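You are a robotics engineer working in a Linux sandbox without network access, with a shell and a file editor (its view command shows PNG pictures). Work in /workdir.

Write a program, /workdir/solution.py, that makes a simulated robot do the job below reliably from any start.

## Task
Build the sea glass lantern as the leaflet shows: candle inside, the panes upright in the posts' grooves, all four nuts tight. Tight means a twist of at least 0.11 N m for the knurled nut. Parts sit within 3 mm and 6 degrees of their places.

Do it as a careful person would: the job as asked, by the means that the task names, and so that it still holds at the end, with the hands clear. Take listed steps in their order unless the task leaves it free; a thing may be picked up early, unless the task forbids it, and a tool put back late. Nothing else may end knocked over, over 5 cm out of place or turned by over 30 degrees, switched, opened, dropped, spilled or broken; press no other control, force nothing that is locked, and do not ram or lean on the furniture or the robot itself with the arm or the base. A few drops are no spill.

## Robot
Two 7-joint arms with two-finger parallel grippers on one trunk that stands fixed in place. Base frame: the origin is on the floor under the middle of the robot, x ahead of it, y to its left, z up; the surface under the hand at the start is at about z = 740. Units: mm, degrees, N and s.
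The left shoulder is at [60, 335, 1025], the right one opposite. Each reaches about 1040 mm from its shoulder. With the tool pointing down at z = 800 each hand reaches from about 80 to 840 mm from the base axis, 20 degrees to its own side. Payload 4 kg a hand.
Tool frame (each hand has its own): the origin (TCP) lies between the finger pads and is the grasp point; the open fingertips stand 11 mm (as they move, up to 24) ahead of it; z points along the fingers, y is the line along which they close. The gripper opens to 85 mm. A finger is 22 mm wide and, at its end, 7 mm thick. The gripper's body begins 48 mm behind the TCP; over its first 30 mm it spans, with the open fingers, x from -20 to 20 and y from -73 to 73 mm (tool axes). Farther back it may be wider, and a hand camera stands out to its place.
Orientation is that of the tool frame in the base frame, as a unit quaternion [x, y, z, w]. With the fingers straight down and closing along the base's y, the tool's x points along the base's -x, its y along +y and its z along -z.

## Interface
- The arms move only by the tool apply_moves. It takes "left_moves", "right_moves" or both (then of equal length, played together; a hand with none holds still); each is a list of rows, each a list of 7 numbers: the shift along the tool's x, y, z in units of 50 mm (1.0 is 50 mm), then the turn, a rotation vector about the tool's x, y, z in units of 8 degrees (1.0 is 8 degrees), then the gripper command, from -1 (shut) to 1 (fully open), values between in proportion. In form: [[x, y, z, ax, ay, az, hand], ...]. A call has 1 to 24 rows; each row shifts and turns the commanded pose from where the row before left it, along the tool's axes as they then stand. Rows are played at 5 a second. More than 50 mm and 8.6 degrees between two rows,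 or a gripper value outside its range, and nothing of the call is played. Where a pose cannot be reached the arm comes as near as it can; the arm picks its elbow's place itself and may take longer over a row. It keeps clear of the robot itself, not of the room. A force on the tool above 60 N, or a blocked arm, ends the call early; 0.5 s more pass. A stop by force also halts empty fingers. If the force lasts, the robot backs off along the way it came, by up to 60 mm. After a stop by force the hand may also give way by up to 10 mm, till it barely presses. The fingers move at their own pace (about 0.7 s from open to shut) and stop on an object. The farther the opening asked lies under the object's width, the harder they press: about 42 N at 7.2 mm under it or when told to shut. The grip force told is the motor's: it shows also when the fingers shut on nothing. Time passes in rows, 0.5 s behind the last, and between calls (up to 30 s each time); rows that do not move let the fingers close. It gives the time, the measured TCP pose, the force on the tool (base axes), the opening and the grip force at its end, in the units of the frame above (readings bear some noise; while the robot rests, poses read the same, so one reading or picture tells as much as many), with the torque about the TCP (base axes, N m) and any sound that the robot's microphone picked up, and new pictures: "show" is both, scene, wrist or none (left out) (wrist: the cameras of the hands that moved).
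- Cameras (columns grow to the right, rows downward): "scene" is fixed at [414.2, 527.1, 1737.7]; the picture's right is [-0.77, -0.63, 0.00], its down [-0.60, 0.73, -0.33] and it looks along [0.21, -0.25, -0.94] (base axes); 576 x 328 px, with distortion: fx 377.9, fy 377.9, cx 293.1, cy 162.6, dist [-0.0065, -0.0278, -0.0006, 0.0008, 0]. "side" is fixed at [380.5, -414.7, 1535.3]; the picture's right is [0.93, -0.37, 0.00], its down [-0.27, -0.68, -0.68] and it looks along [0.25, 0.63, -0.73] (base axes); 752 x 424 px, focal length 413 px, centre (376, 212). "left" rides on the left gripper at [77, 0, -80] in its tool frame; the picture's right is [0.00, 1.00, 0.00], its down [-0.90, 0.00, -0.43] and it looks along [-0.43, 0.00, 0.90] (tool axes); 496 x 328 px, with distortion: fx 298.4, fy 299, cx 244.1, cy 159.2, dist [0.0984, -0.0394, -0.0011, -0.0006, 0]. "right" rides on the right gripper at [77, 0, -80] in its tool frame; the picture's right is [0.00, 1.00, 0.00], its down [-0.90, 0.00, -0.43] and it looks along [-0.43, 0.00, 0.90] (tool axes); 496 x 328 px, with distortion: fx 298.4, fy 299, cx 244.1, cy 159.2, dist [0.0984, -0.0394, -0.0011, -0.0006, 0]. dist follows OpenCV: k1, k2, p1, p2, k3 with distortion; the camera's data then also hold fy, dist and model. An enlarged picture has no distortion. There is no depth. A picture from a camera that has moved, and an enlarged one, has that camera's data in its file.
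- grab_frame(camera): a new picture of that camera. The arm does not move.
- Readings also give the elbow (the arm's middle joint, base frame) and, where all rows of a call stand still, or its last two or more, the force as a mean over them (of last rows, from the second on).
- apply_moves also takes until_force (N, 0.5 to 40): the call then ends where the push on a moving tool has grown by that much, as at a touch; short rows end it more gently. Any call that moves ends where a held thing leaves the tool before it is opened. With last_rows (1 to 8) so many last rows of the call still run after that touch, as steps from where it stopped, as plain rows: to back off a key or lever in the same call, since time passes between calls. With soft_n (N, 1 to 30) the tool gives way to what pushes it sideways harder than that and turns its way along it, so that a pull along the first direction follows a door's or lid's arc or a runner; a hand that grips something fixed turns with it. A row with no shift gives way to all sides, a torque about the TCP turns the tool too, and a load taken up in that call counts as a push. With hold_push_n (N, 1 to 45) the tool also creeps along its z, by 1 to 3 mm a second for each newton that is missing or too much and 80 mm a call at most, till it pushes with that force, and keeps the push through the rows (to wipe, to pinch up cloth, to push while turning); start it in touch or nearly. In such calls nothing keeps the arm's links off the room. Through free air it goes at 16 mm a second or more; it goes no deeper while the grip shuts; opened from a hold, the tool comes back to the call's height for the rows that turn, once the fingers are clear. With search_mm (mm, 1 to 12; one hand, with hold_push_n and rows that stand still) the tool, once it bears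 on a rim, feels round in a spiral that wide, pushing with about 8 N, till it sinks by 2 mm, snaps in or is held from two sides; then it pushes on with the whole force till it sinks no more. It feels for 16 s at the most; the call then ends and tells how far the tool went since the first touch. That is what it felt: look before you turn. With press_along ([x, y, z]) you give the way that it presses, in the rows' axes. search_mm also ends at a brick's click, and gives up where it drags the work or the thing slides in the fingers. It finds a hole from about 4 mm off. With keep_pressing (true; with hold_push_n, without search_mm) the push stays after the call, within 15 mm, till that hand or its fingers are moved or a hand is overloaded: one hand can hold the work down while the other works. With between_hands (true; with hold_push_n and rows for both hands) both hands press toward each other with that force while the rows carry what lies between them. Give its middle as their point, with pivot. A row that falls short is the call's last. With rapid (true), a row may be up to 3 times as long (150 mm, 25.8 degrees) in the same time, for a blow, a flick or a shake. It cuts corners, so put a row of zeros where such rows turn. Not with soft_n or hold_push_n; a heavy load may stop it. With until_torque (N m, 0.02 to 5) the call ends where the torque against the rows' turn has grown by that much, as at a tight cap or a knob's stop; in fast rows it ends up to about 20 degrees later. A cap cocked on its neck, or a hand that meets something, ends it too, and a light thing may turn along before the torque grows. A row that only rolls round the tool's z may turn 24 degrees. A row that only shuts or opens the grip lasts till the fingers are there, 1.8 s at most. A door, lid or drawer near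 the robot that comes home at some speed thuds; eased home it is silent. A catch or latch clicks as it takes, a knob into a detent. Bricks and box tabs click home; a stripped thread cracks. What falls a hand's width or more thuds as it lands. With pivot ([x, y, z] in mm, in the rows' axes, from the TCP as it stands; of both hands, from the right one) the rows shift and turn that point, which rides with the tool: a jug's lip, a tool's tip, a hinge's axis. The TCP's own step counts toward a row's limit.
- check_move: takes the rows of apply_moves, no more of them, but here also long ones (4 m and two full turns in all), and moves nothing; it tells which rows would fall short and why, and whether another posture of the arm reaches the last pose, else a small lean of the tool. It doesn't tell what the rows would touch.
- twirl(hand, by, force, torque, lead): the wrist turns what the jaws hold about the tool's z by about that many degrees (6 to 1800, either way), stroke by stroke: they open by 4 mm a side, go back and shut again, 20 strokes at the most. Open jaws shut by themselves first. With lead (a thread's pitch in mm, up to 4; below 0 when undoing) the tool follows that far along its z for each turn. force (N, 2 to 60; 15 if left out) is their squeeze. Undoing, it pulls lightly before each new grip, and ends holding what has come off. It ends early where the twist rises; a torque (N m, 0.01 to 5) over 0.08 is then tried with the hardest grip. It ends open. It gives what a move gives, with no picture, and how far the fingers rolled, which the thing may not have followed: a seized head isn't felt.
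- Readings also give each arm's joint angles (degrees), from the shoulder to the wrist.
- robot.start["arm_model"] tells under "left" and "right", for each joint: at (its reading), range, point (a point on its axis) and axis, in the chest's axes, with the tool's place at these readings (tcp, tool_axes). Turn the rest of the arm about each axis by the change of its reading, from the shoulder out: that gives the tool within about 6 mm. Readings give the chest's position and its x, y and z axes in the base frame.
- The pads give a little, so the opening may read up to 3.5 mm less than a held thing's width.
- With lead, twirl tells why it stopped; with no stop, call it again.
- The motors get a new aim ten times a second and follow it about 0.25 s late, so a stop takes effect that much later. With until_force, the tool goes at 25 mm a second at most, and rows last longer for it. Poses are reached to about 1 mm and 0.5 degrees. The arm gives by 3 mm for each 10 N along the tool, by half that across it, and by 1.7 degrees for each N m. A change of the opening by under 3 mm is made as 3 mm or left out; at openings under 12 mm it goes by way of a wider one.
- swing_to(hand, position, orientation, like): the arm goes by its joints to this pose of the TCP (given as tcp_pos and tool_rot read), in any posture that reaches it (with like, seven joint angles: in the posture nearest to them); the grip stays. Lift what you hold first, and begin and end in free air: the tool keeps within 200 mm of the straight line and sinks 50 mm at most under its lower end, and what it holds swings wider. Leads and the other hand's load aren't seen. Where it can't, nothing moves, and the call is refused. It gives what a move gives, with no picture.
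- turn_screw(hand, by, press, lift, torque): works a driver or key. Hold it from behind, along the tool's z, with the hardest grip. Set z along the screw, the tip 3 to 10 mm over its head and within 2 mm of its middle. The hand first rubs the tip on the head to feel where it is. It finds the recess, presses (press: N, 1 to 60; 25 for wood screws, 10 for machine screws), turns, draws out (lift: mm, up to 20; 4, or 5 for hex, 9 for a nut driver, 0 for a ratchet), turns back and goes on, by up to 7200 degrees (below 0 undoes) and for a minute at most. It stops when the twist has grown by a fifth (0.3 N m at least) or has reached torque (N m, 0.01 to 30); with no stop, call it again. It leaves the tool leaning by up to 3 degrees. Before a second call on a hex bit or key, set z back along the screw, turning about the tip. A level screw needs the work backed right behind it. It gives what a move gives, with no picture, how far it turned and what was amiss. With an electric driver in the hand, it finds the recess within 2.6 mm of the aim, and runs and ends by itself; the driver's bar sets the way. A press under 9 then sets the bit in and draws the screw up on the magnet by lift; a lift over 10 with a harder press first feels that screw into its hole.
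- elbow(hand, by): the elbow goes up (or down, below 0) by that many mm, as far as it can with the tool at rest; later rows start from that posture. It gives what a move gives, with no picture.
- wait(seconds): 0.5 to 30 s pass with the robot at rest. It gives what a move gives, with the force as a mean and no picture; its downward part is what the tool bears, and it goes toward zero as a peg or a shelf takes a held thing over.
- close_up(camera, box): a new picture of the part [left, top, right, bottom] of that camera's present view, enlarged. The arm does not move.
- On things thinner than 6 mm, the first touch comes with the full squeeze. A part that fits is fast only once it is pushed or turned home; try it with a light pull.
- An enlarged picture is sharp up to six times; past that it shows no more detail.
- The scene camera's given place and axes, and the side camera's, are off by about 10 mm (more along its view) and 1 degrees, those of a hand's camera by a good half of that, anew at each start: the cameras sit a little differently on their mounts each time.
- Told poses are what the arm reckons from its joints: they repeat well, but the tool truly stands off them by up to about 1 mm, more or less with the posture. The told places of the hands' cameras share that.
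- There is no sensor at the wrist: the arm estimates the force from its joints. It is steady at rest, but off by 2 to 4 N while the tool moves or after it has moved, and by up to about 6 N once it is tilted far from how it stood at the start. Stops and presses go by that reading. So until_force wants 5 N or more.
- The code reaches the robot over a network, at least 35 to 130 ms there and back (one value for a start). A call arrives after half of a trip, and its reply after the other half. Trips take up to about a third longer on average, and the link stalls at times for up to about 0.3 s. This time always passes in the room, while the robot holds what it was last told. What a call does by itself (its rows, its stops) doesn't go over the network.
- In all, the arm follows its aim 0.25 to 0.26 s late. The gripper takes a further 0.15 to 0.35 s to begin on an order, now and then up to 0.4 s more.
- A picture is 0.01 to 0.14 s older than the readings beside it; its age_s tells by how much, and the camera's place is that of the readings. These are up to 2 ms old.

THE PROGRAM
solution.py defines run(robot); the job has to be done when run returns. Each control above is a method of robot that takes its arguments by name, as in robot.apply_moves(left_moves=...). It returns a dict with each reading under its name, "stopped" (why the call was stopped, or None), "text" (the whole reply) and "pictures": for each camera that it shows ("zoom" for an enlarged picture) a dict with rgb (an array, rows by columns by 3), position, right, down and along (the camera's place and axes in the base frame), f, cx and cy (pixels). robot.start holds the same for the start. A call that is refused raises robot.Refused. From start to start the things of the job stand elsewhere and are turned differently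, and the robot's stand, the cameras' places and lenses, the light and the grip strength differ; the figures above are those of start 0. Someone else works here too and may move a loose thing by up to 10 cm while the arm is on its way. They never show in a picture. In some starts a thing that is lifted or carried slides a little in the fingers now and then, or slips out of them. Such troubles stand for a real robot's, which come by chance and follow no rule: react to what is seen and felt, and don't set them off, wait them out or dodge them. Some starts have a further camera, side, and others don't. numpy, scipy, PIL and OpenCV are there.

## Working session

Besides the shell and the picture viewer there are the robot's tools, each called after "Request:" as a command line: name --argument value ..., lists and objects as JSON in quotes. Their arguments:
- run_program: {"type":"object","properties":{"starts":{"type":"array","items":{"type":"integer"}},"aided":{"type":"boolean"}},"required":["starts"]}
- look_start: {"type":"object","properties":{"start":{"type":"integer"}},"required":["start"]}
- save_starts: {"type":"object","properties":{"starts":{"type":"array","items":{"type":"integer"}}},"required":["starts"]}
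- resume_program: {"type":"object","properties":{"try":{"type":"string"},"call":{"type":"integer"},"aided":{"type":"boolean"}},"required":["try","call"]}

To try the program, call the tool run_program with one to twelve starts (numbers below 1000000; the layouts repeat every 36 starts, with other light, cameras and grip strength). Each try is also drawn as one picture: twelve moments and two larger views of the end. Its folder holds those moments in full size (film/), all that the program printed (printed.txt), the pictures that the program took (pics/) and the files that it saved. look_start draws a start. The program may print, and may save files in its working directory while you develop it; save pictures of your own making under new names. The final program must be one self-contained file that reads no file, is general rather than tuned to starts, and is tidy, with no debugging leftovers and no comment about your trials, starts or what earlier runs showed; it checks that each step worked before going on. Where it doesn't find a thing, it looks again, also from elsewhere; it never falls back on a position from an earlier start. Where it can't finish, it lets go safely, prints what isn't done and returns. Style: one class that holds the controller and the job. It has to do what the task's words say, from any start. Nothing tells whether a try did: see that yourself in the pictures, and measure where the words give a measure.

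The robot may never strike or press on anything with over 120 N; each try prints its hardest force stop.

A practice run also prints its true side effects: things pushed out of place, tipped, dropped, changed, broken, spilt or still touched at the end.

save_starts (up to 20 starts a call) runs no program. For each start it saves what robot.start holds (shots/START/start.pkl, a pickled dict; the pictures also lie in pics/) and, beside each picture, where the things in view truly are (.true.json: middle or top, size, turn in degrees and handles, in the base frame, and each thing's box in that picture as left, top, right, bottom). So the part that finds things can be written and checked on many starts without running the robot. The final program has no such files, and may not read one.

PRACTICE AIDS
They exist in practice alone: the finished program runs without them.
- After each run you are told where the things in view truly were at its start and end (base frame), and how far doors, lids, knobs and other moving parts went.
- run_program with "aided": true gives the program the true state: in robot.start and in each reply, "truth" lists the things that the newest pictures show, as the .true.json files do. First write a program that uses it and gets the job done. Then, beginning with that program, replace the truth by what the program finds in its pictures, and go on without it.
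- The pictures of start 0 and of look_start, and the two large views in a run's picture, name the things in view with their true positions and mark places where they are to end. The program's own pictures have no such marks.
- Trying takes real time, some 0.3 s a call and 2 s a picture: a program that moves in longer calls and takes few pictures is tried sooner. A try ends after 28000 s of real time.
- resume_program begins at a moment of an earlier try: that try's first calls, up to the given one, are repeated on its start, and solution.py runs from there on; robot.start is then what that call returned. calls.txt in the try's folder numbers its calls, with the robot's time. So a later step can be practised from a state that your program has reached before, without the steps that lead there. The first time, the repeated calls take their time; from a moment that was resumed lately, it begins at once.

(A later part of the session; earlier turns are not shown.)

View /workdir/tmp/a.png

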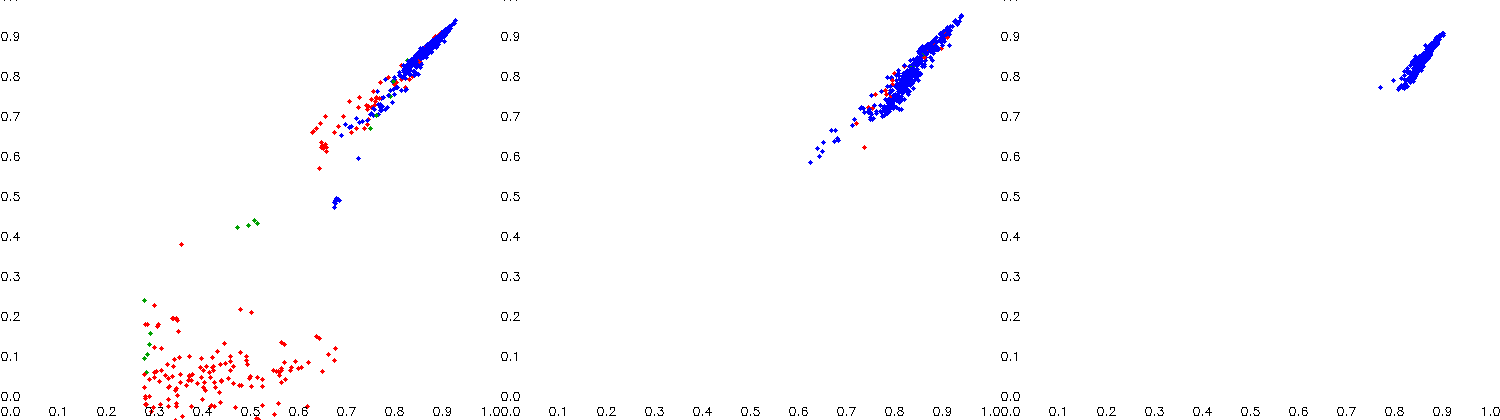

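```bash
cd /workdir; ls; ls dev; wc -l dev/p*.py; cat dev/p1_core.py
```

```text
dev
dev_bak_017
dev_bak_025
dev_bak_032
pics
runs
shots
solution.py
start0
tmp
__pycache__
att.py
ba.py
build.py
cov.py
det.py
dry.py
ed.py
ex.py
fing.py
fing2.py
fv.py
geo.py
geo2.py
hooks.py
js.sh
kin.py
lg.sh
loss.py
mkres.py
mont.py
mv.sh
na.py
nl.py
p1_core.py
p2_parts.py
p3_job.py
pg.py
rs.py
sc.py
sl.py
tq.py
vt.py
x_drop.py
x_n.py
x_notight.py
x_p.py
x_probe.py
x_resume.py
x_strict.py
x_torque.py
x_touch.py
  326 dev/p1_core.py
  250 dev/p2_parts.py
  831 dev/p3_job.py
   13 dev/pg.py
 1420 total
"""Builds the sea glass lantern with the left hand, guided by that hand's camera.

Lengths are in mm and angles in degrees. A pose is a 4 x 4 matrix; a part's origin is the middle of its foot.
"""
from collections import Counter
from contextlib import suppress
from functools import cache
from itertools import product
from types import SimpleNamespace as Record

import cv2
import numpy as np
from numpy.linalg import inv, norm
from scipy.spatial.transform import Rotation


# ---------------------------------------------------------------- poses

def shift(x=0.0, y=0.0, z=0.0):
    pose = np.eye(4)
    pose[:3, 3] = x, y, z
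    return pose


def turn(x=0.0, y=0.0, z=0.0):
    """The pose that turns by a rotation vector."""
    pose = np.eye(4)
    pose[:3, :3] = cv2.Rodrigues(np.radians([x, y, z], dtype=float))[0]
    return pose


def turn_of(pose):
    return Rotation.from_matrix(pose[:3, :3]).as_rotvec(degrees=True)


def placed(pose, point):
    """The same orientation at another point."""
    pose = pose.copy()
    pose[:3, 3] = point
    return pose


def apply(pose, points):
    return np.asarray(points, float) @ pose[:3, :3].T + pose[:3, 3]


def heading(vector):
    return float(np.degrees(np.arctan2(vector[1], vector[0])))


def tilt_of(pose):
    return float(np.degrees(np.arccos(np.clip(pose[2, 2], -1, 1))))


def wrap(angle, period=360.0):
    return (angle + period / 2) % period - period / 2


def apart(a, b):
    """The level distance between two poses."""
    return float(norm(a[:2, 3] - b[:2, 3]))


def unit(vectors):
    return vectors / (norm(vectors, axis=-1, keepdims=True) + 1e-12)


def downward(yaw, pitch=0.0):
    """The tool pointing down, its camera on the side `yaw`, the fingers leaning that way by `pitch`."""
    return turn(z=yaw) @ turn(x=180) @ turn(y=pitch)


# ---------------------------------------------------------------- shapes

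def edge(start, end, face_a, face_b, step, sharp=True):
    """Samples of an edge: point, direction, the normals of its two faces, and whether it shows off the outline."""
    start, end = np.asarray(start, float), np.asarray(end, float)
    count = max(1, round(norm(end - start) / step))
    points = start + (np.arange(count)[:, None] + 0.5) / count * (end - start)
    return np.c_[points, np.tile(np.r_[unit(end - start), face_a, face_b, sharp], (count, 1))]


def rim(corners, z, up, step):
    """The edges round the upper (up = 1) or lower (-1) face of a prism; a hole's corners run clockwise."""
    return np.vstack([edge((*a, z), (*b, z), (0, 0, up), unit(np.array([b[1] - a[1], a[0] - b[0], 0])), step)
                      for a, b in zip(corners, np.roll(corners, -1, 0))])


def flanks(corners, low, high, step, sharp=False):
    """The upright edges of a prism."""
    sides = np.roll(corners, -1, 0) - corners
    normals = unit(np.c_[sides[:, 1], -sides[:, 0], np.zeros(len(sides))])
    return np.vstack([edge((*corner, low), (*corner, high), normals[i - 1], normals[i], step, sharp)
                      for i, corner in enumerate(corners)])


def circle(radius, count=48, middle=(0, 0), phase=0.0):
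    angles = np.radians(phase) + np.arange(count) * 2 * np.pi / count
    return radius * np.c_[np.cos(angles), np.sin(angles)] + middle


def oblong(half_x, half_y):
    return np.array([(half_x, half_y), (-half_x, half_y), (-half_x, -half_y), (half_x, -half_y)], float)


def fourfold(corners):
    return np.vstack([np.array(corners, float) @ turn(z=angle)[:2, :2].T for angle in (0, 90, 180, 270)])


def moved_edges(pose, edges):
    directions = (edges[:, 3:12].reshape(-1, 3) @ pose[:3, :3].T).reshape(-1, 9)
    return np.c_[apply(pose, edges[:, :3]), directions, edges[:, 12]]


def block(half_x, half_y, low, high, middle=(0, 0), rounding=0.0):
    return (*middle, (low + high) / 2, half_x, half_y, (high - low) / 2, rounding)


def drum(radius, low, high, middle=(0, 0)):
    return block(radius, radius, low, high, middle, radius)


def distance(solids, points):
    """How far points lie outside the nearest of some blocks and drums; below 0 inside."""
    nearest = np.full(points.shape[:-1], np.inf)
    for solid in np.asarray(solids, float):
        out = np.abs(points - solid[:3]) - solid[3:6]
        x, y, z = out[..., 0] + solid[6], out[..., 1] + solid[6], out[..., 2]
        flat = np.hypot(np.maximum(x, 0), np.maximum(y, 0)) + np.minimum(np.maximum(x, y), 0) - solid[6]
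        nearest = np.minimum(nearest, np.hypot(np.maximum(flat, 0), np.maximum(z, 0))
                             + np.minimum(np.maximum(flat, z), 0))
    return nearest


def screened(solids, points, ways):
    """Whether the rays from points pass through any of some blocks and drums."""
    hit, ways = np.zeros(len(points), bool), ways + 1e-9
    flat = (ways[:, :2] ** 2).sum(1)
    for solid in np.asarray(solids, float):
        inward, half = solid[:3] - points, (solid[3:6] - 0.25) * np.sign(ways)
        enter, leave = ((inward - half) / ways).max(1), ((inward + half) / ways).min(1)
        if solid[6]:
            nearest = (inward[:, :2] * ways[:, :2]).sum(1) / flat
            chord = np.sqrt(np.maximum(nearest ** 2 + ((solid[6] - 0.25) ** 2 - (inward[:, :2] ** 2).sum(1)) / flat, 0))
            enter, leave = np.maximum(enter, nearest - chord), np.minimum(leave, nearest + chord)
        hit |= leave > np.maximum(enter, 0)
    return hit


def corners_of(solid):
    return np.array(solid[:3]) + np.array(list(product((-1, 1), repeat=3))) * solid[3:6]


# ---------------------------------------------------------------- pictures

def make_view(picture, camera, hiding=()):
    """A picture with its camera's pose. `hiding` holds the corners of convex things that cover parts of it."""
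    lab = cv2.cvtColor(np.asarray(picture["rgb"], np.float32) / 255, cv2.COLOR_RGB2Lab)
    view = Record(lab=cv2.GaussianBlur(lab, (0, 0), 0.8), camera=camera, f=picture["f"], grains={},
                  centre=np.array([picture["cx"], picture["cy"]]) - 0.5, clear=np.zeros(lab.shape[:2], np.uint8))
    view.clear[3:-3, 3:-3] = 1
    for corners in hiding:
        pixels, depth = project(view, corners)
        if depth.min() > 5:
            cv2.fillConvexPoly(view.clear, cv2.convexHull(np.round(pixels).astype(np.int32)), 0)
    return view


def project(view, points):
    local = (np.asarray(points, float) - view.camera[:3, 3]) @ view.camera[:3, :3]
    return view.f * local[..., :2] / np.maximum(local[..., 2:], 1) + view.centre, local[..., 2]


def ray(view, pixels):
    flat = (np.asarray(pixels, float) - view.centre) / view.f
    return np.concatenate([flat, np.ones_like(flat[..., :1])], -1) @ view.camera[:3, :3].T


def on_plane(view, pixels, point, normal=(0, 0, 1)):
    """Where the rays through pixels meet a plane."""
    rays, eye = ray(view, pixels), view.camera[:3, 3]
    return eye + rays * (np.dot(point - eye, normal) / np.dot(rays, normal))[..., None]


def sample(image, pixels, border=cv2.BORDER_REPLICATE):
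    grid = np.asarray(pixels, np.float32)
    values = cv2.remap(image, grid.reshape(len(grid), -1, 2), None, cv2.INTER_LINEAR, borderMode=border)
    return values.reshape(grid.shape[:-1] + image.shape[2:])


def in_sight(view, pixels):
    return sample(view.clear, pixels, cv2.BORDER_CONSTANT) > 0


def seen_edges(view, shape, pose):
    """The edge samples that face the camera: their points, pixels, normals in the picture, and pixels per mm."""
    edges = shape.edges
    toward = unit(apply(inv(pose), view.camera[:3, 3]) - edges[:, :3])
    front_a, front_b = (edges[:, 6:9] * toward).sum(1) > 0, (edges[:, 9:12] * toward).sum(1) > 0
    keep = np.where(edges[:, 12] > 0, front_a | front_b, front_a != front_b)
    keep &= norm(np.cross(edges[:, 3:6], toward), axis=1) > 0.05 + 0.55 * (np.arange(len(edges)) * 0.618 % 1)
    edges = edges[keep][~screened(shape.solids, edges[keep, :3], toward[keep])]
    points = apply(pose, edges[:, :3])
    pixels, depth = project(view, points)
    along = unit(project(view, points + 0.1 * edges[:, 3:6] @ pose[:3, :3].T)[0] - pixels)
    return points, pixels, np.c_[-along[:, 1], along[:, 0]], view.f / np.maximum(depth, 1)


def grain(view, shrink):
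    """The direction of the edges in a picture, as a doubled angle, and near 0 where there is none."""
    if shrink not in view.grains:
        lab = cv2.resize(view.lab, None, fx=1 / shrink, fy=1 / shrink, interpolation=cv2.INTER_AREA)
        dx, dy = cv2.Scharr(lab, -1, 1, 0, scale=1 / 32), cv2.Scharr(lab, -1, 0, 1, scale=1 / 32)
        xx, yy, xy = (dx * dx).sum(2), (dy * dy).sum(2), (dx * dy).sum(2)
        weight = cv2.resize(view.clear, lab.shape[1::-1]) / (xx + yy + 2.0 + 4 * np.median(xx + yy))
        view.grains[shrink] = np.dstack([(xx - yy) * weight, 2 * xy * weight]).astype(np.float32)
    return view.grains[shrink]


def doubled(normals):
    return np.c_[normals[:, 0] ** 2 - normals[:, 1] ** 2, 2 * normals[:, 0] * normals[:, 1]]


def side_weights(shape, pixels, normals):
    """Rows of weights that average over a shape's edges: one row, or one for each side if all four have to show."""
    weights = np.ones((1, len(pixels)))
    if shape.all_round:
        outward = normals * np.sign(((pixels - pixels.mean(0)) * normals).sum(1))[:, None]
        weights = np.maximum(circle(1, 4, phase=heading(doubled(normals).sum(0)) / 2) @ outward.T, 0) ** 4 + 0.002
    return weights / weights.mean(1, keepdims=True)


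def peaks(scores, count, spacing):
    """The highest points of a map, as (score, pixel)."""
    scores, found = scores.copy(), []
    for _ in range(count):
        _, best, _, pixel = cv2.minMaxLoc(scores)
        found.append((best, np.array(pixel, float)))
        cv2.circle(scores, pixel, max(2, int(spacing)), -1e6, -1)
    return found


def match(view, shape, poses, reach=np.inf, count=1, cell=0.8, normal=(0, 0, 1)):
    """Slides a shape over a picture from each of some poses, within a plane; gives (score, pose), best first."""
    found = []
    for pose in poses:
        points, pixels, normals, scale = seen_edges(view, shape, pose)
        if len(points) < 8 or np.ptp(pixels, axis=0).max() > 1500:
            continue
        shrink = max(1, round(cell * scale.mean()))
        field, middle = grain(view, shrink), np.median(points, axis=0)
        home = np.clip(project(view, middle)[0], 40, np.array(view.clear.shape[::-1]) - 40)
        middle, weights = on_plane(view, home, middle, normal), side_weights(shape, pixels, normals).mean(0)
        cells = np.round((pixels - home) / shrink).astype(int)
        half = np.abs(cells).max(0)
        stencil = np.zeros((2 * half[1] + 1, 2 * half[0] + 1, 2), np.float32)
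        np.add.at(stencil, (cells[:, 1] + half[1], cells[:, 0] + half[0]), doubled(normals) * weights[:, None] / len(cells))
        scores = sum(cv2.filter2D(field[..., i], -1, stencil[..., i], borderType=cv2.BORDER_CONSTANT) for i in (0, 1))
        rows, columns = np.indices(scores.shape) * shrink
        scores[np.hypot(columns - home[0], rows - home[1]) > reach * scale.mean() + shrink] = -1
        for score, pixel in peaks(scores, count, 10 * scale.mean() / shrink):
            there = on_plane(view, (pixel + 0.5) * shrink - 0.5, middle, normal)
            found.append((score, shift(*(there - middle)) @ pose))
    return sorted(found, key=lambda hit: -hit[0])


def edge_offsets(view, shape, pose, reach):
    """Looks across each seen edge for the nearest clear step in colour.

    Gives the points, the way each is measured along, how far off its step lies, and how clear that is (0 to 1).
    """
    points, pixels, normals, scale = seen_edges(view, shape, pose)
    keep = in_sight(view, pixels) if len(points) else np.zeros(0, bool)
    if not keep.any():
        return np.zeros((0, 8))
    points, pixels, normals, scale = points[keep], pixels[keep], normals[keep], scale[keep]
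    span = np.maximum(reach * scale, 1.6)[:, None]
    steps = np.arange(-int(span.max()) - 3, int(span.max()) + 4)
    lines = pixels[:, None] + steps[:, None] * normals[:, None]
    along = np.c_[normals[:, 1], -normals[:, 0]][:, None] * np.clip(0.2 * scale, 0.5, 2)[:, None, None]
    profile = sum(sample(view.lab, lines + k * along) for k in (-1, 0, 1)) / 3
    slope = norm(profile[:, 2:] - profile[:, :-2], axis=2) / 2
    before, here, after, steps = slope[:, :-2], slope[:, 1:-1], slope[:, 2:], steps[2:-2]
    merit = np.sqrt(here) * np.maximum(1 - (steps / (span + 0.5)) ** 2, 0) * ((here >= before) & (here > after))
    best = np.arange(len(points)), merit.argmax(1)
    bend = np.minimum(before[best] - 2 * here[best] + after[best], -1e-6)
    offset = steps[best[1]] + np.clip((before[best] - after[best]) / (2 * bend), -0.5, 0.5)
    clarity = here[best] ** 4 / (here[best] ** 4 + 1.0) * (merit[best] > 0)
    ways = np.c_[normals, -(normals * (pixels - view.centre)).sum(1) / view.f] @ view.camera[:3, :3].T
    return np.c_[points, ways, offset / scale, clarity]


def fit(views, shape, pose, freedom, reaches=(2.0, 1.2, 0.7, 0.5, 0.35), axes=None):
    """Draws a shape's edges onto those in pictures; gives (the share of them that is found, the pose).

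    `freedom` is how far the pose may well be off along and about x, y and z of `axes` (else the base frame's).
    """
    axes = shift(*pose[:3, 3]) if axes is None else axes
    stiffness, total = 1 / (np.asarray(freedom, float) + 1e-4) ** 2, np.zeros(6)
    for reach in reaches:
        found = np.vstack([edge_offsets(view, shape, pose, reach) for view in views])
        points, ways = apply(inv(axes), found[:, :3]), found[:, 3:6] @ axes[:3, :3]
        slopes, change = np.c_[ways, np.radians(np.cross(points, ways))], np.zeros(6)
        for spread in reach * np.array([1.0, 0.6, 0.4, 0.3]):
            weight = found[:, 7] / (1 + ((found[:, 6] - slopes @ change) / spread) ** 2) ** 2 / 0.3 ** 2
            change = np.linalg.solve(slopes.T * weight @ slopes + np.diag(stiffness),
                                     slopes.T @ (weight * found[:, 6]) - stiffness * total)
        total += change
        pose = axes @ shift(*change[:3]) @ turn(*change[3:]) @ inv(axes) @ pose
    return support(views, shape, pose), pose


def support(views, shape, pose, cell=0.3):
    """How well pictures show a shape's edges where a pose puts them, from 0 (by chance) to 1."""
    agreement, weight, count = np.zeros(4), np.full(4, 1e-9), 0
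    for view in views:
        _, pixels, normals, scale = seen_edges(view, shape, pose)
        if len(pixels):
            shrink, shown = max(1, round(cell * scale.mean())), in_sight(view, pixels)
            found = sample(grain(view, shrink), (pixels + 0.5) / shrink - 0.5)
            weights = side_weights(shape, pixels, normals) * shown
            agreement += weights @ (found * doubled(normals)).sum(1)
            weight += weights.sum(1)
            count += shown.sum()
    sides = agreement / weight
    return float(min(count / 40, 1) * (sides.mean() + sides.min()) / 2)
```

```bash
cd /workdir; cat dev/p2_parts.py
```

```text
from p1_core import *


# ---------------------------------------------------------------- the arm and the hand

SHOULDER = np.array([60.0, 335.0, 1025.0])
UPPER_ARM, FOREARM, WRIST_TO_TCP, REACH = 421.0, 314.0, 310.0, 730.0
EASY_REACH = 608.0
WIDE_OPEN = 85.0
FRAME = np.array([496, 328])
REST = placed(downward(0, 10), (520, 330, 1000))


def wrist_of(tool):
    """The way from the shoulder to the wrist."""
    return tool[:3, 3] - WRIST_TO_TCP * tool[:3, 2] - SHOULDER


def strain(tool):
    """How awkward a pose of the tool is for the arm, with its elbow up or somewhat aside; infinite if out of reach."""
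    wrist = wrist_of(tool)
    span, lean, least = norm(wrist), 180 - tilt_of(tool), np.inf
    if not 330 < span <= REACH or lean > 68:
        return least
    along = wrist / span
    aside, down = unit(np.array([[-along[1], along[0], 0], along[2] * along - (0, 0, 1)]))
    crook = np.arccos((span ** 2 + FOREARM ** 2 - UPPER_ARM ** 2) / (2 * span * FOREARM))
    for swivel in (0, 0.6, -0.6):
        forearm = (np.cos(crook) * along + np.sin(crook) * (np.cos(swivel) * down + np.sin(swivel) * aside)) @ tool[:3, :3]
        bend, roll = np.degrees(np.arccos(forearm[2])), abs(heading(forearm))
        if 6 + roll / 10 < bend < 108 and roll < 150:
            least = min(least, 5 * abs(swivel) + (roll / 110) ** 4)
    cramp = max(FOREARM + 90 - norm(wrist - (0, 0, UPPER_ARM)), 0)
    return least + cramp / 15 + max(span - 680, 0) / 25 + (lean / 45) ** 2


def leaning(axis):
    """The tool along an axis, by the least turn from pointing down with its camera ahead."""
    return turn(*unit(np.cross((0, 0, -1), axis)) * np.degrees(np.arccos(np.clip(-axis[2], -1, 1)))) @ downward(0)


def blend(start, end, share):
    """A pose of the tool between two others; it rolls by the way that keeps the wrist within its range."""
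    yaws = []
    for tool in (start, end):
        outward = heading(wrist_of(tool))
        yaws.append(outward + wrap(-heading((inv(leaning(tool[:3, 2])) @ tool)[:3, 0]) - outward))
    mean = start + share * (end - start)
    return placed(leaning(unit(mean[:3, 2])) @ turn(z=-yaws[0] - share * (yaws[1] - yaws[0])), mean[:3, 3])


def stages(start, end):
    """Poses of the tool on the way from one to another, a row apart."""
    turning = 4 * norm(turn_of(inv(start) @ blend(start, end, 0.25)))
    count = int(np.ceil(max(norm((end - start)[:3, 3]) / 36, turning / 7.2) - 0.01))
    return [blend(start, end, (i + 1) / count) for i in range(count)]


def within_reach(tool):
    """A pose of the tool, drawn toward the shoulder at its own height if the arm is too short for it."""
    wrist = wrist_of(tool)
    excess = norm(wrist[:2]) - np.sqrt((REACH - 0.1) ** 2 - wrist[2] ** 2)
    return shift(*-max(excess, 0) * unit(wrist[:2])) @ tool


def fingertip(opening):
    """How far the fingertips stand ahead of the TCP."""
    return float(np.sqrt(57.5 ** 2 - (opening / 2 - 5.5) ** 2) - 33)


def finger_blocks(opening):
    """The room that the pads and the links behind them take, in the tool frame."""
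    tip, half = fingertip(opening), opening / 2
    layers = [(11, half, half + 7, 38, 0), (9, half, half + 13, 38, 12), (14, half, half + 20, 45, 30),
              (19, half, half + 31, 62, 40), (20, min(half, 25), max(half + 31, 62), tip + 78, 62)]
    return [block(x, (outer - inner) / 2, tip - back, tip - front, (0, side * (inner + outer) / 2))
            for x, inner, outer, back, front in layers for side in (1, -1)]


def skin(solids, spacing):
    """Points all over some blocks."""
    points = []
    for solid in np.asarray(solids, float):
        lines = [np.linspace(-1, 1, int(2 * half / spacing) + 2) for half in solid[3:6]]
        grid = np.stack(np.meshgrid(*lines), -1).reshape(-1, 3)
        points.append(solid[:3] + grid[np.abs(grid).max(1) == 1] * solid[3:6])
    return np.vstack(points)


@cache
def hand_points(opening, width):
    """Points all over the open fingers, the pads shut to a width, the camera and the wrist, in the tool frame."""
    rings = [(25, -75), (32, -75)] + [(39, z) for z in range(-75, -135, -8)] + [(48, z) for z in range(-135, -360, -15)]
    body = [np.c_[circle(radius, 32), np.full(32, z)] for radius, z in rings]
    fittings = [block(20, 25, -75, -48), block(20, 16, -118, -76, (83, 0)), block(9, 18, -140, -80, (-47, 0))]
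    return np.vstack([skin(finger_blocks(opening) + finger_blocks(width)[:2] + fittings, 6)] + body)


# ---------------------------------------------------------------- the kit

TABLE, BOARD_TOP, HOLDER_HEIGHT, CRUISE = 740.0, 752.0, 22.0, 950.0
RODS, ROD_TOP = oblong(52, 52), 140.0
NUT_LOOSE, NUT_HOME, THREAD_PITCH, TWIST = 133.0, 128.0, 0.8, 0.4
FEELING = [[(0, 0)], [(0, 0), *circle(1.0, 6)], circle(2.2, 6, phase=30)]


def make_shape(edges, solids, all_round=False, **facts):
    return Record(**facts, edges=np.vstack(edges), solids=solids, all_round=all_round)


def make_kind(edges, solids, alike, falls=(), lays=(), leans=(0,), feeling=FEELING, **facts):
    """A kind of part.

    alike: the turns that leave it the same.  rests: its usual poses on the ground.
    falls: how it may be turned after a fall.  lays: groups of other ways to put it down, for a new grip.
    width: what the fingers grip.  opening: how wide they come.  slack: how far it may slide in them unseen.
    grips: how awkward each is, and the tool's pose.  leans: the angles by which the fingers may tip it.
    entry: how far above its seat its way in begins.  feeling: the rounds of offsets at which that is felt for.
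    """
    def grounded(way):
        pose = way @ shift(z=-solids[0][2])
        return shift(z=-apply(pose, np.vstack(edges)[:, :3])[:, 2].min()) @ pose

    return make_shape(edges, solids, alike=alike, leans=leans, feeling=feeling, falls=[*map(grounded, falls)],
                      lays=[alike] + [[*map(grounded, ways)] for ways in lays], **facts)


def spins(step, end=360):
    return [turn(z=angle) for angle in np.arange(0, end, step)]


def grip(width, point, spin, pitch, roll=0.0, inset=11.0):
    """The tool's pose on a part of some width, with a point of the part `inset` behind the fingertips."""
    return spin @ shift(*point) @ turn(x=roll) @ downward(0, pitch) @ shift(z=inset - fingertip(width))


def open_fingers():
    """The two pads, fully open, in the tool frame."""
    arc = circle(4.9, 24)
    outline = np.vstack([(11, -26.7), arc[:7] + (6.1, 5.85), arc[6:13] + (-6.03, 5.85), (-10.93, -26.7)])
    edges = []
    for side in (1, -1):
        pad = np.vstack([rim(outline, side * 0.12, -side, 0.5), rim(outline, side * 1.7, side, 0.5),
                         rim(outline, side * 6.75, side, 0.5), flanks(outline, side * 0.12, side * 6.75, 0.5)])
        heel = edge((11, -26.7, side * 1.7), (11, -26.7, side * 6.75), (1, 0, 0), (0, -1, 0), 0.25)
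        edges.append(moved_edges(shift(y=-WIDE_OPEN / 2 * side) @ turn(x=90 + 0.05 * side),
                                 np.vstack([pad[pad[:, 1] > -26.6], heel])))
    return make_shape(edges, [])


def board_shape():
    return make_shape([rim(oblong(170, 370), 0, 1, 8), rim(oblong(165, 365), 0, 1, 8)],
                      [block(170, 370, TABLE - BOARD_TOP - 20, 0)])


def rods_shape(low, places=RODS):
    """The base's rods from a height up."""
    rod = np.vstack([rim(circle(1.55, 24), ROD_TOP, 1, 1),
                     flanks(circle(2.4, 24), low, ROD_TOP - 3, (ROD_TOP - low) / 40)])
    return make_shape([moved_edges(shift(*place), rod) for place in places],
                      [drum(2.3, 0, ROD_TOP, place) for place in places])


def base_kind():
    plate, deck, rods = oblong(74.7, 74.7), fourfold([(70.8, -40), (70.8, 40), (40, 40)]), rods_shape(22)
    return make_kind(
        [rim(plate, 19.5, 1, 4), rim(plate, 0.5, -1, 4), rim(deck, 24, 1, 8), rim(circle(23.2), 26, 1, 4),
         rim(circle(20.3)[::-1], 26, 1, 4), rods.edges], [block(74.7, 74.7, 0, 19.5)] + rods.solids,
        name="base", count=1, alike=spins(90), rests=spins(3, 90), width=46, opening=56, entry=0, slack=0,
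        grips=[(0, grip(46, (0, 0, 24.3), spin, 0, inset=0)) for spin in spins(90)])


def candle_kind():
    outline, lying = circle(19), [side @ turn(y=90) for side in spins(10)]
    return make_kind(
        [rim(outline, 41.3, 1, 3), rim(outline, 0.5, -1, 3), flanks(outline, 1, 41, 2), flanks(circle(3.6), 46, 52, 0.5)],
        [drum(18.9, 0, 41.3), drum(3.4, 0, 58)],
        name="candle", count=1, alike=spins(15), rests=[turn()], falls=lying, lays=[lying],
        width=38, opening=52, entry=0, slack=8,
        grips=[(abs(pitch - 15) / 30, grip(38, (0, 0, 33), spin, pitch))
               for spin, pitch in product(spins(15), (0, 15, 30, 45, 60, 90, -30, -42, -52, -90))])


def post_kind():
    outline, end = (fourfold([(floor, groove), (side, groove), (side, side), (groove, side), (groove, floor)])
                    for side, groove, floor in ((11.12, 3.08, 7.18), (10.14, 4.45, 6.22)))
    slants = [*product([83], (5, 15, 25, 35, 45), [11]), *product((83, 55, 30), (52, 65, 90, -30, -45, -60, -90), [6])]
    return make_kind(
        [rim(end, 100, 1, 1), rim(oblong(3.84, 3.84)[::-1], 100, 1, 1), rim(outline, 97, 1, 2), rim(outline, 3, -1, 1),
         flanks(outline, 3, 97, 4, True)],
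        [block(6.2, 6.2, 0, 99.5)] + [block(3.3, 3.3, 0, 99, middle) for middle in oblong(7.2, 7.2)],
        name="post", count=4, alike=spins(90), rests=spins(10, 90),
        falls=[side @ turn(y=tilt) for side, tilt in product(spins(6, 180), (90, 78, 102))],
        lays=[[side @ turn(y=tilt) for side in spins(30)] for tilt in (180, 90)],
        width=22, opening=34, entry=120, slack=10,
        grips=[(abs(pitch - 15) / 30 + (83 - height) / 20 + 11 - inset,
                grip(22, (0, 0, height), way_up @ spin, pitch, inset=inset))
               for way_up, spin, (height, pitch, inset) in product([turn(), shift(z=100) @ turn(x=180)], spins(90), slants)])


def pane_kind():
    outline = oblong(44.5, 2.5)
    return make_kind(
        [rim(outline, 94, 1, 1), rim(outline, 2, -1, 1), flanks(outline, 2, 93, 2)], [block(44.5, 2.5, 0, 94)],
        name="pane", count=4, rests=spins(4, 180), width=5, opening=34, leans=[0, 2, -2, 3, -3, 4, -4], entry=96, slack=19, feeling=FEELING[:1] * 2, alike=spins(180),
        grips=[(abs(pitch - 10) / 20 + ahead / 40, grip(5, (ahead, 0, 77), spin, pitch))
               for spin in spins(180) for pitch in (0, 10, 20, 27, 32, 40) for ahead in (0, 18)])


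def roof_kind():
    plate = oblong(70, 70)
    rope = [edge((-36, y, 49), (36, y, 49), (0, 0, 1), (0, np.sign(y), 0), 3) for y in (-5, 5)]
    holes = [rim(circle(3.25, 20, place)[::-1], 8, 1, 3) for place in RODS]
    return make_kind(
        [rim(plate, 8, 1, 3), rim(plate, 0, -1, 3), rim(circle(18)[::-1], 8, 1, 3)] + rope + holes,
        [block(70, 70, 0, 8), block(41, 4.5, 30, 48)],
        rests=[shift(z=12) @ spin for spin in spins(3, 180)], falls=spins(3, 180),
        name="roof", count=1, width=12, opening=34, entry=20, slack=6, alike=spins(180),
        grips=[(abs(pitch - 15) / 30 + abs(roll) / 6, grip(12, (0, 0, 50), spin, pitch, roll))
               for spin in spins(180) for pitch in (5, 15, 25, 35) for roll in (0, 4, -4, 8, -8, 14, -14)])


def nut_kind():
    """Its grips come from all sides; each keeps the pads' corners off the table, however the nut lies."""
    head, boss, hole = circle(11.3, 36), circle(7, 24), circle(2.8, 24)[::-1]
    slants = [(0, 0, 5.5), (15, 3, 4), (30, 5.5, 3.7), (42, 5.5, 3), (50, 2.9, 1.5), (65, 3, 3), (90, 0, 5.5),
              (120, 0, 4.5), (180, 0, 3), (-165, 5.5, 1.6), (-150, 7, 1.1), (-130, 6.3, -0.2), (-120, 7.6, 0.6),
              (-90, 0, 5.5), (-60, 0, 4.5), (-40, -1.2, 1.2), (-30, 0, 1), (-15, -3, 4)]
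    return make_kind(
        [rim(head, 12, 1, 1), rim(head, 3, -1, 1), flanks(head, 3, 12, 1), rim(boss, 0, -1, 1), rim(boss, 3, 0, 1),
         rim(hole, 12, 1, 0.4), rim(hole, 0, -1, 0.4)], [drum(11.1, 3, 12), drum(6.9, 0, 12)],
        rests=[turn()], falls=[turn(y=180)] + [side @ turn(y=tilt) for side, tilt in product(spins(10), (35, 90, 145))],
        lays=[side @ turn(y=90) @ spins(30) for side in spins(30)] + [turn(y=180) @ spins(30)],
        name="nut", count=4, width=22, opening=36, entry=7, slack=2, alike=spins(30), all_round=True,
        grips=[(min(abs(pitch), 60) / 30 + (5.5 - inset) / 2, grip(22, (0, 0, 7.5), spin, pitch, inset=inset) @ shift(x=aside))
               for spin, (pitch, aside, inset) in product(spins(30), slants)])


FINGERS, BOARD = open_fingers(), board_shape()
ROD_TIPS, ROD_TIP = rods_shape(ROD_TOP - 11), rods_shape(ROD_TOP - 11, [(0, 0)])
BASE, CANDLE, POST, PANE, ROOF, NUT = base_kind(), candle_kind(), post_kind(), pane_kind(), roof_kind(), nut_kind()
ROOFED = [block(70, 70, -120, 5.7), ROOF.solids[1]]

OVERVIEWS = [[(580, 570, 0), (690, 460, 0), (590, 340, 0), (690, 220, 0), (560, 110, 0), (660, -60, 0), (490, -120, 0)],
             [(560, -250, -30), (430, 0, 0), (470, 220, 50), (750, 150, 0), (750, 400, 0), (480, 500, -50), (560, 720, 20)]]
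LOST = "has left the fingers"
SIDES = [spin @ shift(0, -52, 24) for spin in spins(90)]
LEAFLET = ([(CANDLE, [shift(z=24)], None)] + [(POST, [shift(*rod, 20) for rod in RODS], None)] * 4
           + [(PANE, SIDES[1::2], "green"), (PANE, SIDES[0::2], "blue")] * 2 + [(ROOF, [shift(z=120)], None)]
           + [(NUT, [shift(*rod, NUT_LOOSE) for rod in RODS], None)] * 4)
```

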